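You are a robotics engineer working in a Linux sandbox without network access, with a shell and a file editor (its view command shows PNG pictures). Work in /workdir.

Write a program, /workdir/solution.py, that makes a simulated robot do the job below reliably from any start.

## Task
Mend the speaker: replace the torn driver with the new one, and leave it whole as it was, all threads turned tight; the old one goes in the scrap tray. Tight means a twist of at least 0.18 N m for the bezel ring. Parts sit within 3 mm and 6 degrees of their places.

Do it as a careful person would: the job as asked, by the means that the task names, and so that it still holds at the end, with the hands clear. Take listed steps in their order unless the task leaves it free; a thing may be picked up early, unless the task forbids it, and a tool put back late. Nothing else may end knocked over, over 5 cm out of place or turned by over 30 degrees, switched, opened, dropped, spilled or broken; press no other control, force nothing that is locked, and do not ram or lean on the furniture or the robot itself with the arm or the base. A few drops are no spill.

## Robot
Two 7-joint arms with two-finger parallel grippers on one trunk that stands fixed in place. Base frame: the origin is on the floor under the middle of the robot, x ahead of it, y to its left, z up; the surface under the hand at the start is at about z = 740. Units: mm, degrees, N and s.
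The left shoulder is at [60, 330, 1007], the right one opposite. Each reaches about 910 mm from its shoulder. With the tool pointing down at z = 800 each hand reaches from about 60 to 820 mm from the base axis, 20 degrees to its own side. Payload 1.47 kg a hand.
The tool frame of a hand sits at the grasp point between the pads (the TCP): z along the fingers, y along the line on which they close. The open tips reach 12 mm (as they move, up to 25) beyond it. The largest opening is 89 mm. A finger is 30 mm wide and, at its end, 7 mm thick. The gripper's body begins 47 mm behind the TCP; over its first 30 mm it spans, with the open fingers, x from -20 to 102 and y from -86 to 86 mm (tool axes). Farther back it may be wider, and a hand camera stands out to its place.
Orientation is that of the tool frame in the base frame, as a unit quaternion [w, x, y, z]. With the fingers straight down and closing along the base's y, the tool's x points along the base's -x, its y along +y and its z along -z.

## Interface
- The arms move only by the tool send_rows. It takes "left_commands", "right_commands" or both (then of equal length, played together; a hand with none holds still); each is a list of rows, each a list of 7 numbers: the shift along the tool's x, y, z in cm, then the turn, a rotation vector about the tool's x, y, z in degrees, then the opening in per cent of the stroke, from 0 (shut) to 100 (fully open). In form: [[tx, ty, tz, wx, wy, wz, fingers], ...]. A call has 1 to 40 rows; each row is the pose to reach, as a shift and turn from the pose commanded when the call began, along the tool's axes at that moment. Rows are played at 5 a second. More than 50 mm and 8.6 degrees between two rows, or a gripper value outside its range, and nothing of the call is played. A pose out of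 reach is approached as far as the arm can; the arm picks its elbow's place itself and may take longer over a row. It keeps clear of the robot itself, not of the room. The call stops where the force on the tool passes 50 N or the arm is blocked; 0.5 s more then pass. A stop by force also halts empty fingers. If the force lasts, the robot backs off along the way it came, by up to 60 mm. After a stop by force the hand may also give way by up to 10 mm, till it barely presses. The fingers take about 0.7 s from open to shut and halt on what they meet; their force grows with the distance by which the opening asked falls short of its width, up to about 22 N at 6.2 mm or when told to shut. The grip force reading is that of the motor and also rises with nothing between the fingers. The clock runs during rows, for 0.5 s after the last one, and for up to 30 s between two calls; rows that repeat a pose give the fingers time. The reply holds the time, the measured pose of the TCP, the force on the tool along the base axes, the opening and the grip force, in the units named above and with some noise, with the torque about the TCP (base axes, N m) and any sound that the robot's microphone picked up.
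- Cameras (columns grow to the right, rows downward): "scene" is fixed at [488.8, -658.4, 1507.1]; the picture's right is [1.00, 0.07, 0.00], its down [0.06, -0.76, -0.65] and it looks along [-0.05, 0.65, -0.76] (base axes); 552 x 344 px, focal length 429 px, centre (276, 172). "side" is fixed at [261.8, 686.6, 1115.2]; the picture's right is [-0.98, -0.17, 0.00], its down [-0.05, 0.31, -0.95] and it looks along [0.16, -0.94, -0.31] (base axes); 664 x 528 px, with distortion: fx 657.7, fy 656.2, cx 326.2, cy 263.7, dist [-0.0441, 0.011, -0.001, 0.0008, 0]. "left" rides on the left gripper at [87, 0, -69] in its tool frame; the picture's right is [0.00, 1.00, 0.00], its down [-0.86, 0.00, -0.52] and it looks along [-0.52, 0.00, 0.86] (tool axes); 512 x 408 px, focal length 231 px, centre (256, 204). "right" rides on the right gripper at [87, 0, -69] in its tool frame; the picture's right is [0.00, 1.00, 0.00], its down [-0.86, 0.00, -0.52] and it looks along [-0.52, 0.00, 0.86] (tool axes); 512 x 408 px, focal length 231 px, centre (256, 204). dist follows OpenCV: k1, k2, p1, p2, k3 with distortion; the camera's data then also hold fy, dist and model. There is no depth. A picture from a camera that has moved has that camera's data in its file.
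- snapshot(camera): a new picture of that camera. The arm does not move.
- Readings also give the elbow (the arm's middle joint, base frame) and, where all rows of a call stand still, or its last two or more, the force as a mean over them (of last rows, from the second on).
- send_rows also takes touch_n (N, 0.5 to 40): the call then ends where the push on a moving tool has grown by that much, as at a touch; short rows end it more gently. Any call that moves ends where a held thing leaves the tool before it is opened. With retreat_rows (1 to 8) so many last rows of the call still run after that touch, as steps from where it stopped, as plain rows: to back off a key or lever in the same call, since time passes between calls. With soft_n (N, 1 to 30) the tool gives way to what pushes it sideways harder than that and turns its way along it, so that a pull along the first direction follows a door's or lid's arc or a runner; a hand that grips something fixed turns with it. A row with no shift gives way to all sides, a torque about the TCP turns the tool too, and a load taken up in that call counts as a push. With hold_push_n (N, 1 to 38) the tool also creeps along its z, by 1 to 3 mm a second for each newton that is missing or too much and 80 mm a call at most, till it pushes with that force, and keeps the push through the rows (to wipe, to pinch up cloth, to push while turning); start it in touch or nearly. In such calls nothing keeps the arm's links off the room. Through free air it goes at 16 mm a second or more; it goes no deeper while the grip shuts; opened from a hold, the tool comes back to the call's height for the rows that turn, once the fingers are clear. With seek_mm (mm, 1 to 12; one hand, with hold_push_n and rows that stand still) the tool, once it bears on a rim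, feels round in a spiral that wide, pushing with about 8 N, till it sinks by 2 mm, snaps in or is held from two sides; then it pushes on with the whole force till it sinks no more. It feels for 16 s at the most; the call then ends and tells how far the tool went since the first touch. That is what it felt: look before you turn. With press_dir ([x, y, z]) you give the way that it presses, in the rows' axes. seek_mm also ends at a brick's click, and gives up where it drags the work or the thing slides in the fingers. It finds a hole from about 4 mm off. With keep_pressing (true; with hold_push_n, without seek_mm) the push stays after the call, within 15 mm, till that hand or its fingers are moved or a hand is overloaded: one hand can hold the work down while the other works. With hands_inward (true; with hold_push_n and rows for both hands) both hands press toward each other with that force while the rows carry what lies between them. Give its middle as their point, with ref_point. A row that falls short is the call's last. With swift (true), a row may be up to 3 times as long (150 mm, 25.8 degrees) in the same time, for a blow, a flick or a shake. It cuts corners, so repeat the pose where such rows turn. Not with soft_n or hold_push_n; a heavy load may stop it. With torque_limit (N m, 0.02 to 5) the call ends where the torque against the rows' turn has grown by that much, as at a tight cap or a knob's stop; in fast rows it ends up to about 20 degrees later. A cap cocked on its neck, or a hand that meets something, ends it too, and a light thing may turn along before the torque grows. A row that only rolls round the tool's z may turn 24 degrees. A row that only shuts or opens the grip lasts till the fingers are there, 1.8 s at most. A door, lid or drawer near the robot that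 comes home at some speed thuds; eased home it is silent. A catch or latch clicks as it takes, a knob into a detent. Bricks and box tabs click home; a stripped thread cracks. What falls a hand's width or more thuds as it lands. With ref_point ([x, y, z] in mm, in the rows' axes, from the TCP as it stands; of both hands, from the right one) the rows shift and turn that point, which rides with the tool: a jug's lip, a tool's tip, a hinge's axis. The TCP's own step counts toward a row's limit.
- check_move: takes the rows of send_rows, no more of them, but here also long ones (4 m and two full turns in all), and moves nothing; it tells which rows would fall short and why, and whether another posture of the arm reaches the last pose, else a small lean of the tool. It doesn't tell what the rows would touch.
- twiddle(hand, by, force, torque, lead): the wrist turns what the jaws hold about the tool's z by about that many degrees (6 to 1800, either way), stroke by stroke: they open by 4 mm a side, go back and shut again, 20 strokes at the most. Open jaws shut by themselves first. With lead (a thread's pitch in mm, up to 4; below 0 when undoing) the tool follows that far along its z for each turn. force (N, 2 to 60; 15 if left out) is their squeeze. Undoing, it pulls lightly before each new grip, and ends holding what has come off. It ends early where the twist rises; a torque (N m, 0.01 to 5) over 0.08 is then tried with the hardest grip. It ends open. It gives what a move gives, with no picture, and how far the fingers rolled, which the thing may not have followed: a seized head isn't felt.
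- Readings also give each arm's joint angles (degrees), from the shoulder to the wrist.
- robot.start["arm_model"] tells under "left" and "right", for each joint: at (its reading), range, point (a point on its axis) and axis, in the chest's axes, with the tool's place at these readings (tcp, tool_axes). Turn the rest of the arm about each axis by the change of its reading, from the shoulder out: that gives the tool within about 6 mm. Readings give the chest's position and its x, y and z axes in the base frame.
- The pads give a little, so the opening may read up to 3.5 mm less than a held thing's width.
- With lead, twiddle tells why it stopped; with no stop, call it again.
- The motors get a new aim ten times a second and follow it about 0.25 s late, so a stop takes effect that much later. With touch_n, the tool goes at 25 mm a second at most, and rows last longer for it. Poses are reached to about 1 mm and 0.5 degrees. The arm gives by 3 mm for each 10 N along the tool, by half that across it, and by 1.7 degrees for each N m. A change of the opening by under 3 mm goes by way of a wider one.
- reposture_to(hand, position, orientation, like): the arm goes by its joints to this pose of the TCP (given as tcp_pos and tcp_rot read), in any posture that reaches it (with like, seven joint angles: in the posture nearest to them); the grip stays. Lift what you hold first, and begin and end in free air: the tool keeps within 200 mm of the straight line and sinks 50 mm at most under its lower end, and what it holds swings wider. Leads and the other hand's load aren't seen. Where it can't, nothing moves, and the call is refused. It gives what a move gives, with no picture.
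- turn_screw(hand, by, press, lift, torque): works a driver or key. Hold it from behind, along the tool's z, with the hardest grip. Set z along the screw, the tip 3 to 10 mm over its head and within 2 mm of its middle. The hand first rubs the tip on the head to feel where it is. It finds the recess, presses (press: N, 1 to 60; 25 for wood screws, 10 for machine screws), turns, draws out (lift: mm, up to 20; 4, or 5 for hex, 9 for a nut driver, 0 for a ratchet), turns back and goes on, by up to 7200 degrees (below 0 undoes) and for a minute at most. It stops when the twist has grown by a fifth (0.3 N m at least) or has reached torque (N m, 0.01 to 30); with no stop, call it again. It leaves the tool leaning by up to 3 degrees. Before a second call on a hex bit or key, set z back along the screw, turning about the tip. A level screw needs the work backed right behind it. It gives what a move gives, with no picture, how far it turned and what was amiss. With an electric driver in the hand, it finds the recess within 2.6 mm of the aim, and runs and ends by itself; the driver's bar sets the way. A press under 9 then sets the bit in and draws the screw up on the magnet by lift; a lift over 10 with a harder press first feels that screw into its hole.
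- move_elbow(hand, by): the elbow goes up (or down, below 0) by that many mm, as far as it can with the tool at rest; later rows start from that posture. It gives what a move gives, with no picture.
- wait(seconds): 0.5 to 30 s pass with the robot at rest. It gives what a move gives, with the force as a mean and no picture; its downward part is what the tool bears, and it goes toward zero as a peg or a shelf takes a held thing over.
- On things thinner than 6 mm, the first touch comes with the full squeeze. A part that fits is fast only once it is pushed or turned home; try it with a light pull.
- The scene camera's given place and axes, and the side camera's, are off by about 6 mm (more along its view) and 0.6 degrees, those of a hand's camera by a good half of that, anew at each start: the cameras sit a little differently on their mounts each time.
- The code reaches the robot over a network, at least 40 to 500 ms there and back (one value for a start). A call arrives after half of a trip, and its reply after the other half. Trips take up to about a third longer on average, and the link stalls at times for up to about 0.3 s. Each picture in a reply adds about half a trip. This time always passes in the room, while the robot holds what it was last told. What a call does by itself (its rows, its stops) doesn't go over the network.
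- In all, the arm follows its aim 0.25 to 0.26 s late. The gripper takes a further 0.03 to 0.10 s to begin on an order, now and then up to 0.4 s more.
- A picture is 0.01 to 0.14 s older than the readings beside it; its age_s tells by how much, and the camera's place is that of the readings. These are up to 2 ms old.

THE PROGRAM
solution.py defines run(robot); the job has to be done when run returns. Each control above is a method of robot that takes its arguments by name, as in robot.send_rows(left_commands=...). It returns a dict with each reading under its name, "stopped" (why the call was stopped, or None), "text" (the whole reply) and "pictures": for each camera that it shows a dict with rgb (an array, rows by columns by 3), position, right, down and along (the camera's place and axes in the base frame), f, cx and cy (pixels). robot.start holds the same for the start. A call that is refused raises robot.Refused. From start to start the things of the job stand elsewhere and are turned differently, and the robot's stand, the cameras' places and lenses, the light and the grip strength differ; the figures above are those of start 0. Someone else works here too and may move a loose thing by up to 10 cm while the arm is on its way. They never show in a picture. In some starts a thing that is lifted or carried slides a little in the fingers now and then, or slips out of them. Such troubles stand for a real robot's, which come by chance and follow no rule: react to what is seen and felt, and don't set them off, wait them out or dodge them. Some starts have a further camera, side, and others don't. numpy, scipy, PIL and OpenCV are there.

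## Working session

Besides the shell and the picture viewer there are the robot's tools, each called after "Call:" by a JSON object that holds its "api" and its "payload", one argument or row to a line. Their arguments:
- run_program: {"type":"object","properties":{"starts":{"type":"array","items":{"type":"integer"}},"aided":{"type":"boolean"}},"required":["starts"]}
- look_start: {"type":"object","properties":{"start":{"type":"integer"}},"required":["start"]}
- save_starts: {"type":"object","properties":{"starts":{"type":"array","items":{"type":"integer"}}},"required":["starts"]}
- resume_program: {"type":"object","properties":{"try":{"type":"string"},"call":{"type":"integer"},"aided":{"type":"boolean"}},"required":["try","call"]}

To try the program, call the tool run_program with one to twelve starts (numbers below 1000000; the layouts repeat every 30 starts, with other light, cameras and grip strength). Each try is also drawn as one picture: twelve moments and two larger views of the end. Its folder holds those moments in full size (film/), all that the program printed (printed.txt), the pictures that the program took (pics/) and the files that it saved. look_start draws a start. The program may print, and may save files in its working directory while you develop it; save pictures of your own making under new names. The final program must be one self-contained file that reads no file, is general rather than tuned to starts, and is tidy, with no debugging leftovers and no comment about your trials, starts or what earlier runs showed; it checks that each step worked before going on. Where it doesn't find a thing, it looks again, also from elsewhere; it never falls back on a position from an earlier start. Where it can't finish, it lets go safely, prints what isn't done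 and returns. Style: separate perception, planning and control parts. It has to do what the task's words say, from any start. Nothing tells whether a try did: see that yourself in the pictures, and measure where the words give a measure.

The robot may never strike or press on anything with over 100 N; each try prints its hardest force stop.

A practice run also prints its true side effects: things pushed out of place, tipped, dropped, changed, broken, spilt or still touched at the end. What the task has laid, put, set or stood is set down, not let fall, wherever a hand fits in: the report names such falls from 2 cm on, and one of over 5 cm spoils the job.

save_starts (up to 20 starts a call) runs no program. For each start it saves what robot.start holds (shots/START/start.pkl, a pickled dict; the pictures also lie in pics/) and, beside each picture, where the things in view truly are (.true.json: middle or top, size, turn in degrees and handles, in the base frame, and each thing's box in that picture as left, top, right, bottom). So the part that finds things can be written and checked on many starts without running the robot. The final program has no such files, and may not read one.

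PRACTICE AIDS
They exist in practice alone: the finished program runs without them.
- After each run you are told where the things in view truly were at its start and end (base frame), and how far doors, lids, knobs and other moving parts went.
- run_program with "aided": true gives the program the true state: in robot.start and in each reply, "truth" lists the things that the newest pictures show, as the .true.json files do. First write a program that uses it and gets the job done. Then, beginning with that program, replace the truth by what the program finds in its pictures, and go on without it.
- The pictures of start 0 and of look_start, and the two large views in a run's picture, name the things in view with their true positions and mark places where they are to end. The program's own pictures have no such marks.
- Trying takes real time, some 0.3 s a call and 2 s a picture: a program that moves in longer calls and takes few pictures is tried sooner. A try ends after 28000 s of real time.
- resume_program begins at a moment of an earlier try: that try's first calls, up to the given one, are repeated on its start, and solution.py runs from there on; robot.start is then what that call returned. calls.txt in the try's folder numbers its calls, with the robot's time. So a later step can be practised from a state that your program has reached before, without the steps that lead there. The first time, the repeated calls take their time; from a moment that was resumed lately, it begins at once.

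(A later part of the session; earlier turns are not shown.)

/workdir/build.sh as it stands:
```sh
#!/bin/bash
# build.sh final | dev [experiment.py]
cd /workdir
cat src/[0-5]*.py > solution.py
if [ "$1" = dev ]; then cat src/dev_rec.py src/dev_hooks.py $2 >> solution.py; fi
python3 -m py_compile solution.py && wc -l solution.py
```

```bash
cd /workdir && cat src/40_control.py
```

```text
# =============================================================================
# Control
# =============================================================================

FAST, CARRYING, CAREFUL, GENTLE = 40.0, 20.0, 5.0, 1.5      # mm a row
ROW_TURN, MAX_ROWS = 8.0, 40
USUAL_JOINTS = [-102.0, 66.0, 132.0, 118.0, -47.0, 111.0, -127.0]    # elbow out, away from the shoulder's dead point


class Hand:
    """One arm with its gripper and its camera."""

    def __init__(self, robot, side):
        self.robot, self.side, self.reading = robot, side, robot.start
        self.outward = 1 if side == "left" else -1
        self.shoulder = np.array([60.0, 330.0 * self.outward, 1007.0])
        self.aim = self.pose            # the pose last commanded, as well as it is known
        self.opening = 100.0
        self.mount = np.zeros(6)
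        self.warmth = table_warmth(robot.start["pictures"][side]["rgb"])
        self.held, self.grasp = None, None      # the part in the hand, and its pose in the tool frame
        self.grasp_bias = np.zeros(6)           # what the camera gets wrong about that pose

    @property
    def pose(self):
        w, x, y, z = self.reading[f"{self.side}_tcp_rot"]
        return Frame(np.array(self.reading[f"{self.side}_tcp_pos"], float),
                     Rotation.from_quat([x, y, z, w]).as_matrix())

    @property
    def width(self):
        return self.reading[f"{self.side}_gripper_width"]

    @property
    def joints(self):
        return self.reading[f"{self.side}_joint angles"]

    @property
    def is_wound_up(self):
        """Whether the upper arm has swung past its dead point over the shoulder."""
        return self.joints[1] < 5

    @property
    def yaw(self):
        """The tool's yaw, with the full turns that the wrist's last joint tells."""
        yaw = yaw_of(self.pose.axes)
        by_joint = self.outward * (self.joints[6] + 120)
        return yaw + 360 * round((by_joint - yaw) / 360)

    @property
    def part_pose(self):
        return self.pose @ self.grasp

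    def yaw_for(self, tool):
        """A pose's yaw within the wrist's range."""
        return self.outward * ((self.outward * yaw_of(tool.axes) + 60) % 360 - 60)

    def easy_axes(self, more_yaw=0.0, pitch=0.0):
        return tool_axes(self.outward * (EASY_YAW + more_yaw), pitch)

    def boxes(self):
        """Boxes round the gripper and what it holds."""
        if self.held is None:
            return gripper_boxes(max(self.width, self.opening / 100 * STROKE))
        outline = self.held.outline(self.grasp)
        return np.vstack([gripper_boxes(self.width), [[outline.min(0), outline.max(0)]]])

    def grips(self, part):
        return abs(self.width - 2 * part.radius) < 4.0

    def view(self, picture):
        return View(picture, self.pose, self.width, self.mount, self.warmth)

    def look(self):
        return self.view(self.robot.snapshot(camera=self.side)["pictures"][self.side])

    def call(self, control, **arguments):
        """Use a control that moves this hand; returns why it stopped early, if it did."""
        try:
            self.reading = getattr(self.robot, control)(**arguments)
        except self.robot.Refused as refusal:
            raise Setback(f"{control} was refused: {refusal}") from refusal
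        return self.reading["stopped"] or ""

    def wait(self, seconds):
        self.call("wait", seconds=seconds)
        self.aim = self.pose

    def commands(self, poses):
        """Rows for these poses. Their turns run on smoothly past half a turn."""
        rows, turned = [], np.zeros(3)
        for pose in poses:
            step = self.aim.inverse() @ pose
            short_way = rotvec_of(step.axes)
            long_way = short_way - 360 * unit(short_way)
            turned = short_way if (short_way - long_way) @ (2 * turned - short_way - long_way) >= 0 else long_way
            rows.append([*(step.origin / 10).tolist(), *turned.tolist(), float(self.opening)])
        return {f"{self.side}_commands": rows}

    def reaches(self, poses):
        poses = poses[:-1][::len(poses) // (MAX_ROWS - 1) + 1] + poses[-1:]
        return f"{self.side} hand would fall short" not in self.robot.check_move(**self.commands(poses))

    def steps(self, goals, step=FAST):
        """Poses a row apart, in straight lines through the goals."""
        poses = [self.aim]
        for goal in goals:
            start, change = poses[-1], poses[-1].change_to(goal)
            count = int(max(np.linalg.norm(change[:3]) / step, np.linalg.norm(change[3:]) / ROW_TURN)) + 1
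            poses += [start.nudged(change * k / count) for k in range(1, count + 1)]
        return poses[1:]

    def move(self, *goals, step=FAST, touch=None):
        """Go through the poses in straight lines. Returns whether a touch ended the move."""
        poses = self.steps(goals, step) + [goals[-1]]
        while poses:
            turned = [np.linalg.norm(self.aim.change_to(pose)[3:]) > 165 for pose in poses[:MAX_ROWS]]
            count = turned.index(True) if any(turned) else len(turned)
            stop = self.call("send_rows", **self.commands(poses[:count]), **({"touch_n": touch} if touch else {}))
            self.aim, poses = (self.pose, []) if stop else (poses[count - 1], poses[count:])
            if self.held and (not self.grips(self.held) or "left the tool" in stop):
                raise Setback(f"the {self.held.name} slipped out of the fingers")
            if stop and not (touch and "as much as was asked" in stop):
                raise Setback(f"the {self.side} arm stopped: {stop}")
        if not stop:
            self.check_arrival()
        return bool(stop)

    def check_arrival(self):
        """Compare the aim with the readings. Only part of a small miss is taken into the
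        aim, since the joints stick and slip by about as much from move to move."""
        miss = self.aim.change_to(self.pose)
        if np.linalg.norm(miss[:3]) > 8 or np.linalg.norm(miss[3:]) > 4:
            self.aim = self.pose
            raise Setback(f"the {self.side} arm fell short")
        self.aim = self.aim.nudged(0.4 * miss)

    def move_exactly(self, goal, step=CAREFUL):
        for _ in range(3):
            self.move(goal, step=step)
            if apart(self.pose.origin, goal.origin) < 0.5:
                break

    def set_width(self, width):
        self.opening = min(100.0, 100 * width / STROKE)
        self.move(self.aim)

    def reposture(self, tool):
        """Go to a pose high over the table in the arm's usual posture."""
        x, y, z, w = Rotation.from_matrix(tool.axes).as_quat().tolist()
        self.call("reposture_to", hand=self.side, position=tool.origin.tolist(), orientation=[w, x, y, z],
                  like=USUAL_JOINTS)
        self.aim = self.pose

    def level_elbow(self):
        """Keep the elbow out at its side; left alone, it creeps up and over the shoulder."""
        height = self.reading[f"{self.side}_elbow"][2] - self.shoulder[2]
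        if not 30 < height < 215 and not self.is_wound_up:
            self.call("move_elbow", hand=self.side, by=150 - height)
            self.aim = self.pose

    def twiddle(self, **arguments):
        stop = self.call("twiddle", hand=self.side, **arguments)
        self.aim, self.opening = self.pose, min(100.0, 100 * self.width / STROKE)
        return stop


def backed_off(tool, distance):
    return tool.shifted(-distance * tool.axis)


LOOK_DISTANCE = 38.0        # behind a grip, where the camera has the part in clear sight
EMPTY_HEIGHT, CARRY_HEIGHT = 110.0, 36.0    # of the lowest point of a hand on its way, over the table


class Handler:
    """Finds, picks up, carries and sets down parts, with one hand at a time."""

    def __init__(self, robot, scene):
        self.scene = scene
        self.hands = [Hand(robot, "left"), Hand(robot, "right")]
        self.hand = None            # the one at work; the other is parked
        self.missing = {}           # for each part whose place isn't known, where to look first

    # ----- getting about

    def parking_pose(self, hand):
        return Frame(np.array([390.0, 430.0 * hand.outward, self.scene.table + 340]), hand.easy_axes())

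    def unwind(self, hand):
        """Rise high over the table, and go to the parking place in the usual posture."""
        hand.move(at_height(hand.pose, self.scene.table + 360))
        hand.reposture(self.parking_pose(hand))

    def park(self):
        hand = self.hand
        if hand is not None:
            if hand.is_wound_up or self.first_in_reach([self.parking_pose(hand)]) is None:
                self.unwind(hand)
            else:
                self.travel(self.parking_pose(hand))
            self.hand = None

    def use(self, hand):
        """Make an empty hand the one at work."""
        if hand is not self.hand or hand.is_wound_up:
            self.park()
            self.hand = hand

    def hands_for(self, *points):
        """Both hands, the one first that has the shorter reach to the points."""
        return sorted(self.hands, key=lambda hand: max(apart(hand.shoulder, point) for point in points)
                      - (110 if hand is self.hand else 0))

    def path_to(self, goal):
        hand = self.hand
        floor = self.scene.table + (CARRY_HEIGHT if hand.held else EMPTY_HEIGHT)
        return route(hand.pose, goal, (hand.yaw, hand.yaw_for(goal)), hand.boxes(), self.scene.obstacles(), floor)

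    def go_over(self, goal):
        """Rise, and go across to over the goal."""
        path, hand = self.path_to(goal), self.hand
        if path[0].origin[2] > hand.pose.origin[2] + 2:
            hand.move(path[0], step=10.0 if hand.held else FAST)
        hand.move(*path[1:], step=CARRYING if hand.held else FAST)

    def travel(self, goal):
        self.go_over(goal)
        if self.hand.pose.origin[2] > goal.origin[2] + 2:
            self.hand.move(goal, step=CARRYING)

    def first_in_reach(self, tools):
        self.hand.level_elbow()
        return next((tool for tool in tools[:8] if self.hand.reaches(self.path_to(tool) + [tool])), None)

    def look_from(self, tool):
        """A view from this pose, or from as close over it as is safe; None if out of reach."""
        self.hand.opening = 100.0
        tool = raised_clear(tool, self.hand.boxes(), self.scene.obstacles(), self.scene.table + 65, margin=20)
        if self.first_in_reach([tool]) is None:
            return None
        self.travel(tool)
        return self.hand.look()

    # ----- finding

    def lose(self, part, near):
        self.scene.parts.pop(part, None)
        self.missing[part] = near

    def locate(self, part):
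        if part not in self.scene.parts:
            self.scene.parts[part] = self.search(part, self.missing[part])
        return self.scene.parts[part]

    def search(self, part, near):
        """Look for a part on the speaker if it was lost there, then from high up."""
        scene = self.scene
        if apart(near, scene.holder.origin) < 45 and (found := self.inspect(part, scene.seat(part).origin)):
            return found
        tried = []
        for lookout in lookouts(scene, near):
            self.use(self.hands_for(lookout)[0])
            view = self.look_from(Frame(at(lookout, scene.table + 200), tool_axes(5 * self.hand.outward)))
            if view is None:
                continue
            for sighting in spot_part(part, view, places_to_try(scene, part, lookout, 260), part.rests)[:2]:
                point = part.middle(sighting.pose)
                if sum(apart(point, other) < 25 for other in tried) < 2:
                    tried.append(point)
                    if found := self.inspect(part, point):
                        return found
        if found := self.inspect(part, scene.seat(part).origin):
            return found
        raise Trouble(f"the {part.name} is nowhere to be seen")

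    def inspect(self, part, point):
        """Look at a point closely from three sides. Returns the part's pose, if it is there."""
        self.use(self.hands_for(point)[0])
        tools = [Frame(point + 60 * UP, self.hand.easy_axes(*angles)) for angles in ((0, 0), (70, 25), (70, -10))]
        views = [view for view in map(self.look_from, tools) if view is not None]
        sighting = make_out(part, views, *poses_to_try(self.scene, part, point)) if views else None
        return sighting and settled(self.scene, part, which_way_up(part, views, sighting.pose))

    def see(self, part, pose):
        """Check with one picture that a part is at about this pose, and note its exact one."""
        ground = None if self.scene.on_speaker(pose.origin) else self.scene.ground(pose.origin)[1]
        sighting = confirm(part, [self.hand.look()], pose, ground)
        if sighting is None:
            self.lose(part, pose.origin)
            raise Setback(f"the {part.name} is not where it was")
        self.scene.parts[part] = sighting.pose
        return sighting.pose

    def check_grasp(self):
        """See how the held part sits between the pads now."""
        hand = self.hand
        sighting = find_in_hand(hand.held, hand.look(), hand.part_pose)
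        if sighting is not None:
            hand.grasp = (hand.pose.inverse() @ sighting.pose).nudged(hand.grasp_bias)
        return sighting is not None

    # ----- picking up

    def reach_for(self, part, *then):
        """Bring a hand's open fingers round a part; `then` are the places it goes to next."""
        pose = self.locate(part)
        for hand in self.hands_for(pose.origin, *then):
            self.use(hand)
            hand.opening = 100 * open_width(part) / STROKE
            grip = self.first_in_reach(plan_grips(self.scene, part, pose, hand.outward))
            if grip is not None:
                break
        else:
            raise Trouble(f"the {part.name} is out of reach")
        self.travel(backed_off(grip, LOOK_DISTANCE))
        pose = self.see(part, pose)
        grip, _ = grip_pose(part, pose, grip.axes, self.scene.ground(part.middle(pose))[0][2])
        hand.move(backed_off(grip, LOOK_DISTANCE - 5), step=CARRYING)
        if hand.move(grip, step=CAREFUL, touch=6.0):
            self.lose(part, pose.origin)
            raise Setback(f"the fingers met something beside the {part.name}")
        return pose

    def take(self, part):
        """Shut the fingers on a part, and check by width and by sight that they have it.
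        While it still rests at a known height, the camera's bias can be told as well."""
        hand, pose = self.hand, self.scene.parts[part]
        hand.set_width(0)
        self.lose(part, pose.origin)
        if not hand.grips(part):
            raise Setback(f"the fingers missed the {part.name}")
        view, to_tool = hand.look(), hand.pose.inverse()
        pose = pose.shifted(-hand.pose.to_local(pose.origin)[1] * hand.pose.axes[:, 1])
        free, rested = find_in_hand(part, view, pose), confirm(part, [view], pose, span=3)
        if free is None:
            raise Setback(f"the {part.name} does not sit in the fingers as it should")
        bias = (to_tool @ free.pose).change_to(to_tool @ (rested or free).pose)
        hand.grasp_bias = bias if np.abs(bias).max() < 2.5 else np.zeros(6)
        hand.held, hand.grasp = part, (to_tool @ free.pose).nudged(hand.grasp_bias)

    def turn_over(self):
        """Pass a part that is held upside down to the other hand, which takes it by its top."""
        giver, part = self.hand, self.hand.held
        taker, = (hand for hand in self.hands if hand is not giver)
        offer, ways_to_take = plan_hand_over(self.scene, giver.grasp, giver.outward)
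        self.go_over(offer)
        giver.move(offer, step=CARRYING)
        try:
            self.take_from(giver, taker, ways_to_take)
        finally:
            empty = giver if taker.held else taker
            empty.set_width(open_width(part))
            empty.move(backed_off(empty.aim, 100), self.parking_pose(empty))
        taker.move(Frame(taker.aim.origin, taker.easy_axes()), step=CARRYING)
        self.check_grasp()

    def take_from(self, giver, taker, ways_to_take):
        part, pose = giver.held, giver.part_pose
        grips = [grip_pose(part, pose, axes, self.scene.table)[0] for axes in ways_to_take]
        grip = next((grip for grip in grips if taker.reaches(taker.steps([backed_off(grip, 130), grip]))), grips[0])
        taker.opening = 100 * open_width(part) / STROKE
        taker.move(backed_off(grip, 130), backed_off(grip, LOOK_DISTANCE), step=CARRYING)
        sighting = fit_pose(part, [taker.look()], pose, OFFERED, grip.axes)
        pose = sighting.pose if sighting.sure else pose
        touched = taker.move(grip_pose(part, pose, grip.axes, self.scene.table)[0], step=CAREFUL, touch=6.0)
        taker.set_width(0)
        if touched or not taker.grips(part):
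            raise Setback(f"the {taker.side} hand missed the {part.name}")
        taker.held, taker.grasp, taker.grasp_bias = part, taker.pose.inverse() @ pose, np.zeros(6)
        giver.held, self.hand = None, taker

    # ----- setting down

    def lower(self, tool):
        """Feel the way down to where the held part should come to rest at this tool pose.
        Returns how much higher it was stopped, or None if it met nothing."""
        hand = self.hand
        touched = hand.pose.origin[2] > tool.origin[2] + 8 and hand.move(tool.raised(5), step=CAREFUL, touch=3.0)
        touched = touched or hand.move(tool.raised(-4), step=GENTLE, touch=2.5)
        return hand.pose.origin[2] - tool.origin[2] if touched else None

    def let_go(self, pose):
        """Open the fingers from a part that rests at about this pose, back off and look at it."""
        hand, part = self.hand, self.hand.held
        hand.held, self.scene.parts[part] = None, pose
        hand.set_width(open_width(part))
        hand.move(backed_off(hand.aim, LOOK_DISTANCE), step=10.0)
        return self.see(part, pose)

    def set_down(self, spot, check_place=lambda view: None):
        """Rest the held part on level ground. Returns False if the place won't do."""
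        hand, part = self.hand, self.hand.held
        tool = self.first_in_reach(plan_set_down(self.scene, part, hand.grasp, spot, hand.outward))
        if tool is None:
            return False
        self.go_over(tool)
        check_place(hand)
        grasp_known = self.check_grasp()
        pose = hand.part_pose
        pose = part.resting(spot[:2], spot[2], pose.tilt, heading_of(pose.axis))
        height = self.lower(tool_for(hand.grasp, pose.origin, tool.axes))
        if height is None or (height > 4 and self.check_grasp() and grasp_known
                              and hand.part_pose.origin[2] > pose.origin[2] + 4):
            return False
        self.let_go(settled(self.scene, part, pose, within=15))
        return True

    def set_aside(self):
        """Stand the held part on a free place near the speaker."""
        hand = self.hand
        near = self.scene.holder.origin + [-60.0, 100.0 * hand.outward, 0.0]
        room = 85 if abs(swivel_of(hand.grasp)) < 15 else 130
        refused = []
        for spot in free_spots(self.scene, hand.held, near, room):
            if all(apart(spot, other) > 60 for other in refused):
                if self.set_down(spot):
                    return
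                refused.append(spot)
        raise Trouble(f"there is no free place for the {hand.held.name}")

    def recover(self):
        """After a setback, get back to an empty, open hand clear of the work."""
        hand = self.hand
        if hand is None:
            return
        hand.wait(2.0)
        if hand.held and not hand.grips(hand.held):
            self.lose(hand.held, hand.pose.origin)
            hand.held = None
        if hand.held:
            self.check_grasp()
            self.set_aside()
        elif hand.pose.origin[2] < self.scene.table + 200:
            hand.set_width(max(hand.width + 14, 62))
            hand.move(backed_off(hand.aim, 30), step=CAREFUL, touch=10.0)
```

```bash
cd /workdir && cat src/50_job.py src/dev_rec.py src/dev_hooks.py
```

```text
TIGHTENING_TORQUE = 0.3     # well over the 0.18 that counts as tight
MAX_ACTIONS = 36


class Job:
    """Mends the speaker. It always takes the first goal that isn't met yet, so
    that whatever goes wrong on the way is put right before the work goes on."""

    GOALS = {TORN_DRIVER: "put the torn driver in the scrap tray", NEW_DRIVER: "fit the new driver",
             GRILLE: "put the grille back", RING: "screw the bezel ring on tight"}

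    def __init__(self, robot):
        self.robot, self.scene = robot, Scene()
        self.handler = Handler(robot, self.scene)
        self.first_views = [hand.view(robot.start["pictures"][hand.side]) for hand in self.handler.hands]
        self.ready = False      # everything has been found
        self.square = False     # driver and grille are lined up with the speaker's neck
        self.tight = False

    # ----- getting ready

    def get_ready(self):
        """Find everything and calibrate both hand cameras before anything is touched."""
        handler, scene = self.handler, self.scene
        for hand in sorted(handler.hands, key=lambda hand: -abs(hand.pose.origin[1])):
            handler.unwind(hand)
        handler.hand = None
        self.note_speaker(self.look_for_speaker(self.first_views))
        tops = [self.calibrate(hand) for hand in handler.hands]
        self.note_speaker(np.mean(tops, 0))
        scene.holder = find_holder(scene.survey, scene.holder.origin)
        scene.leaflet = find_leaflet(scene.survey, scene.holder.origin)
        scene.tray = find_tray(scene.survey, scene.table) or self.look_for_tray(scene.holder.origin)
        handler.lose(NEW_DRIVER, scene.holder.origin + [-60.0, 0.0, 0.0])
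        places = places_to_try(scene, NEW_DRIVER, scene.holder.origin, 420)
        sightings = [sighting for view in scene.survey for sighting in spot_part(NEW_DRIVER, view, places, [0.0])]
        best = max(sightings, key=lambda sighting: sighting.score, default=None)
        if best and best.sure:
            scene.parts[NEW_DRIVER] = best.pose
        elif best:
            handler.lose(NEW_DRIVER, best.pose.origin)
        self.ready = True

    def look_for_speaker(self, views):
        """The top of the speaker, from the given views or else from further ones."""
        handler = self.handler
        found = find_speaker(views, self.scene.table)
        for hand, (x, y) in itertools.product(handler.hands, ((420, 250), (420, 30), (300, 130))):
            if found:
                break
            hand.move(Frame(np.array([x, y * hand.outward, self.scene.table + 320]), hand.easy_axes()))
            views = views[-1:] + [hand.look()]
            hand.move(handler.parking_pose(hand))
            found = find_speaker(views, self.scene.table)
        if not found:
            raise Trouble("the speaker is nowhere to be seen")
        return at(found.pose.origin, self.scene.table + SPEAKER_TOP)

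    def note_speaker(self, top):
        scene = self.scene
        scene.table = top[2] - SPEAKER_TOP
        scene.holder = Frame(at(top, scene.table), np.eye(3))
        scene.parts.update({part: scene.seat(part) for part in (TORN_DRIVER, GRILLE, RING)})

    def calibrate(self, hand):
        """Measure the hand camera's seat on the speaker's ring, and survey the table
        on that hand's side. Returns the middle of the ring's top."""
        handler, scene = self.handler, self.scene
        handler.use(hand)
        top = scene.seat(RING).origin
        tools = [Frame(top + height * UP, hand.easy_axes(more_yaw, pitch)) for height, more_yaw, pitch in
                 ((90, 0, 0), (35, -35, 0), (40, 70, 35), (35, 70, -12), (35, 140, 0))]
        views = [view for view in map(handler.look_from, tools) if view is not None]
        mount, top, support = calibrate(views, top) if len(views) > 3 else (None, None, 0.0)
        if support < 0.5:
            raise Setback(f"the {hand.side} camera cannot make out the bezel ring")
        hand.mount = mount
        tools = [Frame(top + [-30.0, side_step * hand.outward, 150.0], tool_axes(5 * hand.outward))
                 for side_step in (20, 190)]
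        scene.survey += [view for view in map(handler.look_from, tools) if view is not None]
        return top

    def look_for_tray(self, near):
        handler, scene = self.handler, self.scene
        for lookout in lookouts(scene, near):
            handler.use(handler.hands_for(lookout)[0])
            view = handler.look_from(Frame(at(lookout, scene.table + 230), handler.hand.easy_axes()))
            if view and (tray := find_tray([view], scene.table)):
                return tray
        raise Trouble("the scrap tray is nowhere to be seen")

    # ----- goals

    def is_met(self, part):
        pose = self.scene.parts.get(part)
        if pose is None:
            return False
        if part is RING:
            return self.tight
        if part is TORN_DRIVER:
            return self.scene.in_tray(part.middle(pose), margin=-12)
        seat = self.scene.seat(part).origin
        return self.ready and pose.tilt < 3 and abs(pose.origin[2] - seat[2]) < 1.5 and apart(pose.origin, seat) < 2.5

    def unmet(self):
        return [part for part in self.GOALS if not self.is_met(part)]

    def advance(self):
        """Do the next thing toward the first goal that isn't met."""
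        handler, scene = self.handler, self.scene
        if not self.ready:
            self.get_ready()
            return
        lost = [part for part in (RING, GRILLE, NEW_DRIVER, TORN_DRIVER) if part not in scene.parts]
        if lost:
            handler.locate(lost[0])
            return
        part = self.unmet()[0]
        stack = [other for other in reversed(self.GOALS) if scene.on_speaker(scene.parts[other].origin)]
        later = list(self.GOALS)[list(self.GOALS).index(part) + 1:]
        if stack and stack[0] in later and (part is not TORN_DRIVER or part in stack):
            self.pick_up(stack[0])
            handler.set_aside()
        elif part is TORN_DRIVER:
            self.scrap()
        elif part is RING and RING not in stack and not self.square:
            self.square_up()
        else:
            self.pick_up(part, scene.holder.origin)
            if abs(swivel_of(handler.hand.grasp)) > 150:
                handler.turn_over()
            if abs(swivel_of(handler.hand.grasp)) > 10:
                handler.set_aside()
            elif part is RING:
                self.screw_on()
            else:
                self.fit(part)

    # ----- steps

    def pick_up(self, part, *then):
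        pose = self.handler.reach_for(part, *then)
        if part is RING and self.scene.on_speaker(pose.origin) and pose.tilt < 5 \
                and pose.origin[2] < self.scene.seat(RING).origin[2] + RING_RISE + 2:
            self.unscrew()
        self.handler.take(part)

    def unscrew(self):
        handler, hand = self.handler, self.handler.hand
        pose = self.scene.parts[RING]
        grasp, effort, self.tight = hand.pose.inverse() @ pose, {}, False
        handler.lose(RING, pose.origin)
        for _ in range(6):
            stop = hand.twiddle(by=-1500, force=25, lead=-THREAD_PITCH, **effort)
            if "come off" in stop:
                self.scene.parts[RING] = hand.pose @ grasp
                return
            if "twist" in stop:
                effort = {"torque": 1.0}
            elif stop:
                break
        raise Setback("the bezel ring did not come off")

    def scrap(self):
        handler, scene = self.handler, self.scene
        scene.tray = self.look_for_tray(scene.tray.origin)
        self.pick_up(TORN_DRIVER, scene.tray.origin)

        def check_tray(hand):
            if not tray_is_at(hand.look(), scene.tray, hand.part_pose.origin):
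                raise Setback("the scrap tray is not where it was")

        leaning = 15 < abs(swivel_of(handler.hand.grasp)) < 165
        if leaning or not handler.set_down(scene.tray.origin + TRAY_FLOOR * UP, check_tray):
            handler.set_aside()

    def tool_to_seat(self, origin):
        """The tool's pose that holds the part upright with its top at `origin`."""
        hand = self.handler.hand
        axes = hand.easy_axes()
        return tool_for(hand.grasp, origin, turn_onto(axes @ hand.grasp.axis, UP) @ axes)

    def centre_over(self, seat):
        hand = self.handler.hand
        hand.move_exactly(self.tool_to_seat(at(seat, hand.part_pose.origin[2])))

    def bring_over_speaker(self, seat):
        handler = self.handler
        handler.go_over(self.tool_to_seat(seat))
        if not handler.check_grasp() or abs(swivel_of(handler.hand.grasp)) > 10:
            raise Setback(f"the {handler.hand.held.name} has turned in the fingers")

    def fit(self, part):
        """Lay the held driver or grille on the speaker."""
        handler, hand, seat = self.handler, self.handler.hand, self.scene.seat(part).origin
        self.square = False
        self.bring_over_speaker(seat)
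        for _ in range(4):
            self.centre_over(seat)
            handler.lower(self.tool_to_seat(seat))
            handler.check_grasp()
            if abs(hand.part_pose.origin[2] - seat[2]) < 2.0 and apart(hand.part_pose.origin, seat) < 1.5:
                handler.let_go(Frame.along(at(hand.part_pose.origin, seat[2]), UP))
                return
            hand.move(hand.aim.raised(2.5), step=CAREFUL)
        raise Setback(f"the {part.name} would not settle in its seat")

    def square_up(self):
        """Line driver and grille up with the speaker's neck, so that the ring passes over
        them: pinch all three together, first from one side and then across."""
        handler, scene = self.handler, self.scene
        handler.use(handler.hands_for(scene.holder.origin)[0])
        hand = handler.hand
        place = scene.holder.origin + (NECK_TOP - 7 + tip_reach(2 * GRILLE.radius)) * UP
        hand.opening = 100 * open_width(GRILLE) / STROKE
        handler.travel(Frame(place + 45 * UP, hand.easy_axes(90)))
        for more_yaw in (90, 0):
            if hand.move(Frame(place, hand.easy_axes(more_yaw)), step=CAREFUL, touch=6.0):
                handler.lose(GRILLE, place)
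                raise Setback("the fingers met something beside the speaker's neck")
            hand.set_width(0)
            log("pinched", hand.width, hand.pose.origin, hand.reading[hand.side + "_contact_force"])
            hand.set_width(open_width(GRILLE))
        hand.move(hand.aim.raised(55), step=10.0)
        self.square = apart(handler.see(GRILLE, scene.seat(GRILLE)).origin, place) < 1.5
        log("squared", _true(NEW_DRIVER))

    def screw_on(self):
        """Lower the held ring over the grille to the start of its thread, and tighten it."""
        handler, hand = self.handler, self.handler.hand
        start = self.scene.seat(RING).raised(RING_RISE)
        self.bring_over_speaker(start.origin)
        for offset in [np.zeros(3)] * 2 + [0.9 * heading_vector(heading) for heading in range(0, 720, 144)]:
            self.centre_over(start.origin + offset)
            hand.move(self.tool_to_seat(start.origin + offset).raised(-3), step=GENTLE, touch=3.0)
            handler.check_grasp()
            if hand.part_pose.origin[2] < start.origin[2] + 2.0:
                break
            hand.move(hand.aim.raised(3), step=CAREFUL)
        else:
            self.square = False
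            raise Setback("the bezel ring would not pass over the grille")
        self.tighten(start)

    def tighten(self, start):
        handler, hand, seat = self.handler, self.handler.hand, self.scene.seat(RING)
        hand.held = None
        handler.lose(RING, start.origin)
        hand.set_width(open_width(RING))
        hand.move_exactly(grip_pose(RING, start, hand.easy_axes(), self.scene.table)[0])
        for _ in range(4):
            stop = hand.twiddle(by=1500, force=20, lead=THREAD_PITCH, torque=TIGHTENING_TORQUE)
            if stop:
                break
        hand.set_width(STROKE)
        pose = handler.inspect(RING, seat.origin)
        if pose is not None:
            self.scene.parts[RING] = pose
            self.tight = "rose to the torque" in stop and pose.tilt < 3 and np.linalg.norm(pose.origin - seat.origin) < 1.8

    # ----- the whole job

    def work(self):
        upset = False
        for _ in range(MAX_ACTIONS):
            try:
                if upset:
                    self.handler.recover()
                upset = False
                if not self.unmet():
                    return
                self.advance()
            except Setback as setback:
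                print(f"Setback: {setback}.")
                upset = True
        raise Trouble("too much has gone wrong")

    def leave(self):
        """Set down whatever is held, and take the hands clear."""
        for action in (self.handler.recover if self.handler.hand and self.handler.hand.held else None, self.handler.park):
            try:
                if action:
                    action()
            except (Setback, Trouble) as problem:
                print(f"While leaving: {problem}.")


def run(robot):
    job = Job(robot)
    try:
        job.work()
    except (Setback, Trouble) as problem:
        print(f"Stopped: {problem}.")
    job.leave()
    left_over = [Job.GOALS[part] for part in job.unmet()]
    print("Not done: " + "; ".join(left_over) + "." if left_over else "The speaker is mended.")

# ---- development recorder (not part of the final program) ----
import pickle as _pickle, cv2 as _cv2
class Recorder:
    def __init__(s, robot):
        s.robot, s.start, s.Refused = robot, robot.start, robot.Refused
        s.shots, s.last, s.tag, s.truth, s.n = [], robot.start, 'start', {}, 0
        s._truth(robot.start)
    def _truth(s, r):
        t = r.get('truth')
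        s.seen = {}
        if t:
            s.seen = {x['name']: x for x in (t if isinstance(t, list) else t['things'])}
            s.truth.update(s.seen)
    def __getattr__(s, name):
        f = getattr(s.robot, name)
        def call(**kw):
            s.n += 1
            r = f(**kw)
            if name == 'snapshot':
                s._truth(r)
                for cam, p in r['pictures'].items():
                    q = dict(p); q['rgb'] = _cv2.imencode('.png', p['rgb'])[1].tobytes()
                    s.shots.append(dict(n=s.n, tag=s.tag, cam=cam, pic=q, truth=dict(s.seen),
                        state={k: v for k, v in s.last.items() if k not in ('pictures', 'text', 'truth', 'arm_model')}))
            elif 'time_s' in r:
                s.last = r
                if r['stopped'] and 'changed by as much' not in r['stopped']: s.log('   STOP', name, r['stopped'][:120], r['left_tcp_pos'] if 'left_commands' in kw or kw.get('hand')=='left' else r['right_tcp_pos'])
                for k in r:
                    if 'sound' in k or 'heard' in k: s.log('   SOUND', k, r[k])
            elif name == 'check_move' and 'every row' not in r['text']: s.log('   CHECK', r['text'][:5], r['text'][r['text'].find('('):][:90].replace('\n',' '))
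            return r
        return call
    def save(s): _pickle.dump(s.shots, open('shots.pkl', 'wb'))

# ---- development hooks (not part of the final program) ----
import traceback as _tb, time as _time
np.set_printoptions(precision=1, suppress=True, linewidth=200)
_LOG = open('log.txt', 'w')
_NAMES = {'bezel ring': 'bezel ring', 'grille': 'round grille', 'new driver': 'driver', 'torn driver': 'torn driver'}
_REC = None
def log(*a): print('[%d %.0fs]' % (_REC.n, _REC.last['time_s']), *a, file=_LOG, flush=True)
def _fmt(x):
    if isinstance(x, Frame): return 'F(%s t%.1f h%.0f)' % (x.origin, x.tilt, heading_of(x.axis))
    if isinstance(x, Sighting): return 'S(%s e%.2f s%.2f)' % (_fmt(x.pose), x.edges, x.shades)
    if isinstance(x, Part): return x.name
    if isinstance(x, Hand): return x.side
    if isinstance(x, (list, tuple)): return '[' + ' '.join(_fmt(y) for y in x[:3]) + ']'
    if isinstance(x, View): return 'V'
    if isinstance(x, float): return '%.2f' % x
    return str(x)[:90] if not callable(x) else 'fn'
def _true(part):
    t = _REC.seen.get(_NAMES.get(part.name))
    return 'TRUE %s t%s' % (t['centre'], t['tilt']) if t else ''
def _wrap_fn(name):
    f = globals()[name]
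    def g(*a, **k):
        t = _time.process_time(); r = f(*a, **k); extra = ''
        if a and isinstance(a[0], Part):
            s = r[0] if isinstance(r, list) and r else r
            extra = a[0].name + (' mid %s ' % a[0].middle(s.pose) if isinstance(s, Sighting) else ' ') + _true(a[0])
        log('   ', name, _fmt(r), extra, '%.1fs' % (_time.process_time() - t)); return r
    globals()[name] = g
def _wrap(cls, name, after=None):
    f = getattr(cls, name)
    def g(self, *a, **k):
        old = _REC.tag; _REC.tag = name + ' ' + ' '.join(x.name for x in a if isinstance(x, Part))
        if not after: log(name, *map(_fmt, a))
        try: r = f(self, *a, **k)
        except Exception as e:
            if not getattr(e, 'logged', 0): log('  !!', name, repr(e)[:200]); e.logged = 1
            raise
        finally: _REC.tag = old
        if after: log('   ', name, *map(_fmt, a), '->', _fmt(r), after(self))
        return r
    setattr(cls, name, g)
for _n in ('find_speaker', 'calibrate', 'find_tray', 'find_leaflet', 'find_holder', 'spot_part', 'make_out', 'confirm', 'find_in_hand', 'tray_is_at'): _wrap_fn(_n)
for _n in ('reach_for', 'take', 'set_down', 'let_go', 'search', 'inspect', 'recover', 'turn_over', 'unwind'):
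    if hasattr(Handler, _n): _wrap(Handler, _n)
for _n in ('calibrate', 'unscrew', 'scrap', 'fit', 'square_up', 'screw_on', 'tighten', 'look_for_tray'): _wrap(Job, _n)
_wrap(Handler, 'lower', lambda s: 'tcp %s F %s' % (s.hand.pose.origin, s.hand.reading[s.hand.side + '_contact_force']))
_wrap(Handler, 'check_grasp', lambda s: 'grasp %s sw %.1f w %s' % (s.hand.grasp.origin, swivel_of(s.hand.grasp), s.hand.width))
_wrap(Hand, 'twiddle', lambda s: 'tcp %s rolled %s' % (s.pose.origin, s.reading.get('fingers rolled')))
_look = Hand.look
def _look2(self):
    v = _look(self); _REC.shots[-1].update(mount=np.array(self.mount), w=self.warmth, held=self.held and self.held.name); return v
Hand.look = _look2
_final_run = run
def run(robot):
    global _REC
    _REC = Recorder(robot); _REC.log = log
    try: (globals().get('dev_run') or _final_run)(_REC)
    except Exception: print(_tb.format_exc()[-900:]); log(_tb.format_exc())
    finally: _REC.save()
```

```bash
cd /workdir && ./build.sh dev && ls runs | tail -5
```

```text
1797 solution.py
015_start16
015_start17
015_start18
016_start13
016_start16
```

Call:
{"api": "run_program", "payload": {
  "starts": [14,15,16,17,18,19],
  "aided": true
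}}

```text
start 14: the program ran to its end; ended at 467 s after 213 calls; force stops 0; side effects: none; picture: runs/017_start14/film.png
truly, at the start (base frame, mm): driver middle [507.0, -132.0, 754.0], turned -136.0 degrees; round grille middle [410.0, -60.0, 828.0], turned -90.0 degrees; bezel ring middle [410.0, -60.0, 820.0], turned -90.0 degrees; torn driver middle [410.0, -60.0, 810.0], turned -90.0 degrees; can scrap top [330.0, 219.0, 744.0], turned -93.0 degrees; scrap tray middle [330.0, 219.0, 752.0], turned -93.0 degrees; leaflet middle [708.0, 33.0, 873.0], turned -75.0 degrees
truly, at the end (base frame, mm): driver middle [410.0, -60.0, 810.0], turned -136.0 degrees; round grille middle [410.0, -60.0, 828.0], turned -90.0 degrees; bezel ring middle [410.0, -60.0, 820.0], turned -116.0 degrees; torn driver middle [331.0, 220.0, 758.0], turned -90.0 degrees; can scrap top [330.0, 219.0, 744.0], turned -93.0 degrees; spider ring middle [320.0, -600.0, 746.0], turned -90.0 degrees; woofer cone middle [480.0, -650.0, 755.0], turned -90.0 degrees; scrap tray middle [330.0, 219.0, 752.0], turned -93.0 degrees; voice coil middle [310.0, -720.0, 769.0], turned -90.0 degrees
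The speaker is mended.

start 15: the program ran to its end; ended at 541 s after 264 calls; force stops 0; side effects: none; picture: runs/017_start15/film.png
truly, at the start (base frame, mm): driver middle [487.0, -227.0, 754.0], turned -8.0 degrees; round grille middle [460.0, 40.0, 828.0], turned -90.0 degrees; bezel ring middle [460.0, 40.0, 820.0], turned -90.0 degrees; torn driver middle [460.0, 40.0, 810.0], turned -90.0 degrees; can scrap top [513.0, 230.0, 744.0], turned -115.0 degrees; scrap tray middle [513.0, 230.0, 752.0], turned -115.0 degrees
truly, at the end (base frame, mm): driver middle [460.0, 40.0, 810.0], turned -51.0 degrees; round grille middle [459.0, 41.0, 828.0], turned -86.0 degrees; bezel ring middle [460.0, 40.0, 820.0], turned -120.0 degrees; torn driver middle [514.0, 230.0, 758.0], turned -90.0 degrees; can scrap top [513.0, 230.0, 744.0], turned -115.0 degrees; spider ring middle [370.0, -500.0, 746.0], turned -90.0 degrees; voice coil middle [360.0, -620.0, 769.0], turned -90.0 degrees; woofer cone middle [530.0, -550.0, 755.0], turned -90.0 degrees; scrap tray middle [513.0, 230.0, 752.0], turned -115.0 degrees
Setback: the new driver slipped out of the fingers.
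Setback: the grille is not where it was.
The speaker is mended.

start 16: the program ran to its end; ended at 479 s after 202 calls; force stops 0; side effects: none; picture: runs/017_start16/film.png
truly, at the start (base frame, mm): driver middle [569.0, -194.0, 754.0], turned 119.0 degrees; round grille middle [510.0, -60.0, 828.0], turned -90.0 degrees; bezel ring middle [510.0, -60.0, 820.0], turned -90.0 degrees; torn driver middle [510.0, -60.0, 810.0], turned -90.0 degrees; can scrap top [438.0, 130.0, 744.0], turned -83.0 degrees; scrap tray middle [438.0, 130.0, 752.0], turned -83.0 degrees; leaflet middle [796.0, 37.0, 873.0], turned -104.0 degrees
truly, at the end (base frame, mm): driver middle [510.0, -60.0, 810.0], turned 118.0 degrees; round grille middle [510.0, -60.0, 828.0], turned -91.0 degrees; bezel ring middle [510.0, -60.0, 820.0], turned -116.0 degrees; torn driver middle [440.0, 129.0, 758.0], turned -91.0 degrees; can scrap top [438.0, 130.0, 744.0], turned -83.0 degrees; spider ring middle [420.0, -600.0, 746.0], turned -90.0 degrees; voice coil middle [410.0, -720.0, 769.0], turned -90.0 degrees; woofer cone middle [580.0, -650.0, 755.0], turned -90.0 degrees
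The speaker is mended.

start 17: the program ran to its end; ended at 467 s after 215 calls; force stops 0; side effects: none; picture: runs/017_start17/film.png
truly, at the start (base frame, mm): driver middle [425.0, -209.0, 754.0], turned -120.0 degrees; round grille middle [410.0, -60.0, 828.0], turned -90.0 degrees; bezel ring middle [410.0, -60.0, 820.0], turned -90.0 degrees; torn driver middle [410.0, -60.0, 810.0], turned -90.0 degrees; can scrap top [352.0, 115.0, 744.0], turned -84.0 degrees; scrap tray middle [352.0, 115.0, 752.0], turned -84.0 degrees; leaflet middle [657.0, 30.0, 873.0], turned -86.0 degrees
truly, at the end (base frame, mm): driver middle [409.0, -60.0, 810.0], turned -120.0 degrees; round grille middle [409.0, -60.0, 828.0], turned -90.0 degrees; bezel ring middle [410.0, -60.0, 820.0], turned -117.0 degrees; torn driver middle [352.0, 112.0, 758.0], turned -90.0 degrees; can scrap top [352.0, 115.0, 744.0], turned -84.0 degrees; spider ring middle [320.0, -600.0, 746.0], turned -90.0 degrees; woofer cone middle [480.0, -650.0, 755.0], turned -90.0 degrees; voice coil middle [310.0, -720.0, 769.0], turned -90.0 degrees
The speaker is mended.

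start 18: the program ran to its end; ended at 508 s after 231 calls; force stops 0; side effects: none; picture: runs/017_start18/film.png
truly, at the start (base frame, mm): driver middle [509.0, 74.0, 754.0], turned -40.0 degrees; round grille middle [410.0, 40.0, 828.0], turned -90.0 degrees; bezel ring middle [410.0, 40.0, 820.0], turned -90.0 degrees; torn driver middle [410.0, 40.0, 810.0], turned -90.0 degrees; can scrap top [332.0, 253.0, 744.0], turned -119.0 degrees; scrap tray middle [332.0, 253.0, 752.0], turned -119.0 degrees; leaflet middle [705.0, 105.0, 873.0], turned -101.0 degrees
truly, at the end (base frame, mm): driver middle [410.0, 40.0, 810.0], turned -40.0 degrees; round grille middle [410.0, 40.0, 828.0], turned -89.0 degrees; bezel ring middle [410.0, 40.0, 820.0], turned -116.0 degrees; torn driver middle [332.0, 254.0, 758.0], turned -90.0 degrees; can scrap top [332.0, 253.0, 744.0], turned -119.0 degrees; spider ring middle [320.0, -500.0, 746.0], turned -90.0 degrees; woofer cone middle [480.0, -550.0, 755.0], turned -90.0 degrees; voice coil middle [310.0, -620.0, 769.0], turned -90.0 degrees; scrap tray middle [332.0, 253.0, 752.0], turned -119.0 degrees
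Setback: the fingers missed the grille.
The speaker is mended.

start 19: the program ran to its end; ended at 514 s after 238 calls; force stops 0; side effects: none; picture: runs/017_start19/film.png
truly, at the start (base frame, mm): driver middle [552.0, -84.0, 754.0], turned -56.0 degrees; round grille middle [510.0, 40.0, 828.0], turned -90.0 degrees; bezel ring middle [510.0, 40.0, 820.0], turned -90.0 degrees; torn driver middle [510.0, 40.0, 810.0], turned -90.0 degrees; can scrap top [464.0, 307.0, 744.0], turned -113.0 degrees; scrap tray middle [464.0, 307.0, 752.0], turned -113.0 degrees
truly, at the end (base frame, mm): driver middle [510.0, 41.0, 810.0], turned -57.0 degrees; round grille middle [510.0, 40.0, 828.0], turned -90.0 degrees; bezel ring middle [510.0, 40.0, 820.0], turned -121.0 degrees; can scrap top [464.0, 307.0, 744.0], turned -113.0 degrees; spider ring middle [420.0, -500.0, 746.0], turned -90.0 degrees; scrap tray middle [464.0, 307.0, 752.0], turned -113.0 degrees; voice coil middle [410.0, -620.0, 769.0], turned -90.0 degrees; woofer cone middle [580.0, -550.0, 755.0], turned -90.0 degrees
Setback: the bezel ring is not where it was.
The speaker is mended.
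```

```bash
cd /workdir && for s in 14 15 16 17 18 19; do echo == $s; grep -E "pinched|squared|STOP|SOUND|!!" runs/017_start$s/log.txt | cut -c1-190; done
```

```text
== 14
[66 198s]    STOP twiddle it has come off its thread and is still held [410.0, -60.1, 846.8]
[168 332s] pinched 48.5 [409.5 -60.8 834.1] [-0.4, 0.7, -0.1]
[171 338s] pinched 48.5 [409.4 -59.6 832.2] [-0.8, 0.5, -0.3]
[174 341s] squared TRUE [410.0, -60.0, 810.0] t0
[199 443s]    STOP twiddle the twist at the wrist rose to the torque asked for [409.3, -60.1, 834.4]
== 15
[67 201s]    STOP twiddle it has come off its thread and is still held [460.6, 40.7, 847.8]
[133 289s]    STOP send_rows stopped in row 12 (right hand): the held thing left the tool; the commanded pose is now the measured one [471.0, -75.7, 846.3]
[133 289s]   !! fit Setback('the new driver slipped out of the fingers')
[178 348s]   !! reach_for Setback('the grille is not where it was')
[223 409s] pinched 48.5 [459.8  40.  833. ] [-0.5, 0.1, 0.3]
[226 415s] pinched 48.3 [460.   40.1 833.7] [-1.1, -0.7, 0.4]
[229 418s] squared TRUE [460.0, 40.0, 810.0] t0
[250 517s]    STOP twiddle the twist at the wrist rose to the torque asked for [461.1, 40.3, 836.1]
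== 16
[66 204s]    STOP twiddle it has come off its thread and is still held [509.9, -60.6, 847.2]
[163 344s] pinched 48.4 [510.1 -59.7 832.9] [-1.9, -0.8, -1.0]
[166 351s] pinched 48.4 [510.7 -60.3 832.2] [-0.6, -0.8, 1.3]
[169 354s] squared TRUE [510.0, -60.0, 810.0] t0
[188 454s]    STOP twiddle the twist at the wrist rose to the torque asked for [510.4, -59.9, 833.8]
== 17
[66 197s]    STOP twiddle it has come off its thread and is still held [410.3, -60.9, 844.6]
[165 328s] pinched 48.4 [410.2 -59.5 833.9] [-1.6, -3.6, 0.7]
[168 333s] pinched 48.4 [409.9 -60.  831.9] [1.6, 1.1, -1.2]
[171 336s] squared TRUE [410.0, -60.0, 810.0] t0
[201 443s]    STOP twiddle the twist at the wrist rose to the torque asked for [410.0, -59.8, 833.4]
== 18
[68 204s]    STOP twiddle it has come off its thread and is still held [408.9, 38.9, 845.8]
[147 308s]   !! take Setback('the fingers missed the grille')
[194 378s] pinched 48.3 [410.2  40.5 832.9] [0.2, -0.8, 0.0]
[197 384s] pinched 48.5 [409.6  40.  833.1] [-0.9, -0.8, -0.1]
[200 388s] squared TRUE [410.0, 40.0, 810.0] t0
[217 484s]    STOP twiddle the twist at the wrist rose to the torque asked for [409.9, 40.0, 834.9]
== 19
[67 201s]    STOP twiddle it has come off its thread and is still held [510.1, 41.0, 846.9]
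[163 331s] pinched 48.4 [509.6  40.9 833.5] [-0.2, 0.0, 0.6]
[166 337s] pinched 48.6 [510.7  40.1 832. ] [0.4, -2.4, 0.7]
[169 340s] squared TRUE [510.0, 40.0, 810.0] t0
[173 344s]   !! reach_for Setback('the bezel ring is not where it was')
[224 489s]    STOP twiddle the twist at the wrist rose to the torque asked for [510.1, 40.1, 835.1]
```

View /workdir/runs/017_start15/film.png

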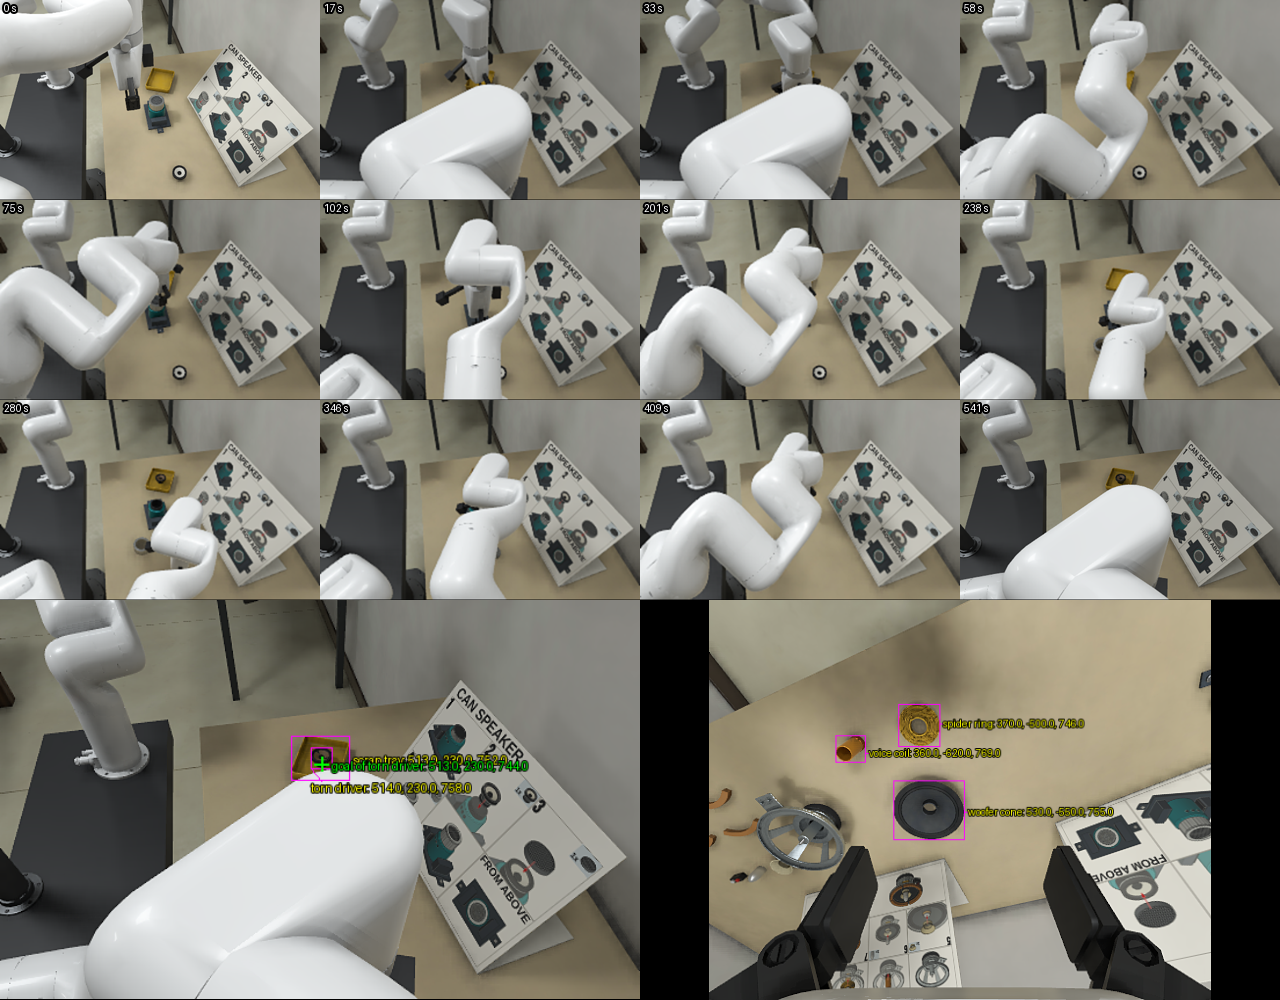

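```bash
cd /workdir && grep -v CHECK runs/017_start15/log.txt | sed -n '/^\[12[0-9] /,/^\[20[0-9] /p' | cut -c1-200 | head -70
```

```text
[127 279s]     confirm S(F([ 486.3 -227.   770.8] t0.9 h153) e0.92 s0.95) new driver mid [ 486.5 -227.1  756.9] TRUE [487.0, -227.0, 754.0] t0 0.1s
[129 282s] take new driver
[131 284s]     find_in_hand S(F([ 485.8 -227.8  771.1] t0.4 h-63) e0.85 s0.92) new driver mid [ 485.8 -227.7  757.1] TRUE [487.0, -227.0, 754.0] t0 0.0s
[131 284s]     confirm S(F([ 485.9 -227.8  770.9] t0.2 h-146) e0.87 s0.93) new driver mid [ 486.  -227.8  756.9] TRUE [487.0, -227.0, 754.0] t0 0.1s
[131 284s] fit new driver
[133 289s]    STOP send_rows stopped in row 12 (right hand): the held thing left the tool; the commanded pose is now the measured one [471.0, -75.7, 846.3]
[133 289s]   !! fit Setback('the new driver slipped out of the fingers')
[133 289s] recover
[136 295s] search new driver [471.1 -77.1 845.4]
[140 298s]     spot_part [S(F([ 465.6 -106.5  769.7] t0.6 h158) e0.89 s0.79) S(F([ 473.6 -149.5  765.8] t66.9 h-124) e0.29 s0.64)] new driver mid [ 465.8 -106.6  755.7] TRUE [467.0, -107.0, 754.0] t0 
[140 298s] inspect new driver [ 465.8 -106.6  755.7]
[154 316s]     make_out S(F([ 467.2 -107.5  770.2] t1.2 h151) e0.85 s0.86) new driver mid [ 467.5 -107.6  756.2] TRUE [467.0, -107.0, 754.0] t0 2.2s
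[154 316s] reach_for new driver [460.   40.1 741. ]
[159 324s]     confirm S(F([ 466.8 -107.6  770.6] t0.6 h165) e0.92 s0.90) new driver mid [ 467.  -107.6  756.6] TRUE [467.0, -107.0, 754.0] t0 0.1s
[161 328s] take new driver
[163 330s]     find_in_hand S(F([ 466.6 -107.9  771.3] t0.4 h-59) e0.81 s0.95) new driver mid [ 466.6 -107.8  757.3] TRUE [467.0, -107.0, 754.0] t0 0.0s
[163 330s]     confirm S(F([ 466.7 -107.9  771. ] t0.2 h-120) e0.80 s0.94) new driver mid [ 466.8 -107.9  757. ] TRUE [467.0, -107.0, 754.0] t0 0.1s
[163 330s] fit new driver
[166 334s]     find_in_hand S(F([459.1  40.6 860.3] t0.6 h-61) e0.78 s0.87) new driver mid [459.   40.8 846.3] TRUE [460.0, 41.0, 843.0] t0 0.0s
[166 334s]     check_grasp -> True grasp [ 0.6 -0.8 15.1] sw 0.0 w 47.6
[170 341s]     lower F([460.9  40.7 840.1] t179.8 h-114) -> 2.58 tcp [461.2  40.7 842.7] F [0.5, 1.2, 0.2]
[171 341s]     find_in_hand S(F([460.8  39.9 827. ] t0.2 h162) e0.68 s0.91) new driver mid [460.8  39.9 813. ] TRUE [461.0, 40.0, 810.0] t0 0.0s
[171 341s]     check_grasp -> True grasp [ 0.  -0.8 16. ] sw 0.5 w 47.6
[171 341s] let_go F([460.9  39.9 825. ] t0.0 h0)
[174 344s]     confirm S(F([461.1  40.5 826.4] t0.2 h-171) e0.75 s0.97) new driver mid [461.1  40.5 812.4] TRUE [461.0, 41.0, 810.0] t0 0.1s
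[174 344s] reach_for grille [460.   40.1 741. ]
[178 348s]     confirm None grille TRUE [489.0, -141.0, 744.0] t0 0.1s
[178 348s]   !! reach_for Setback('the grille is not where it was')
[178 348s] recover
[181 354s] search grille [ 479.4 -119.   750.2]
[185 357s]     spot_part [S(F([ 487.2 -140.2  749.3] t0.3 h162) e0.91 s0.91) S(F([ 667. -188.  741.] t179.8 h-7) e0.33 s0.72) S(F([647.6 -47.5 741. ] t180.0 h-39) e0.29 s0.75)] grille mid [ 487.2 -140
[185 357s] inspect grille [ 487.2 -140.2  745.3]
[199 374s]     make_out S(F([ 489.  -140.9  749.8] t2.4 h138) e0.96 s0.92) grille mid [ 489.1 -141.   745.8] TRUE [489.0, -141.0, 744.0] t0 0.4s
[199 374s] reach_for grille [460.   40.1 741. ]
[204 381s]     confirm S(F([ 488.5 -141.2  750.1] t0.6 h160) e1.00 s0.91) grille mid [ 488.5 -141.2  746.1] TRUE [489.0, -141.0, 744.0] t0 0.1s
```

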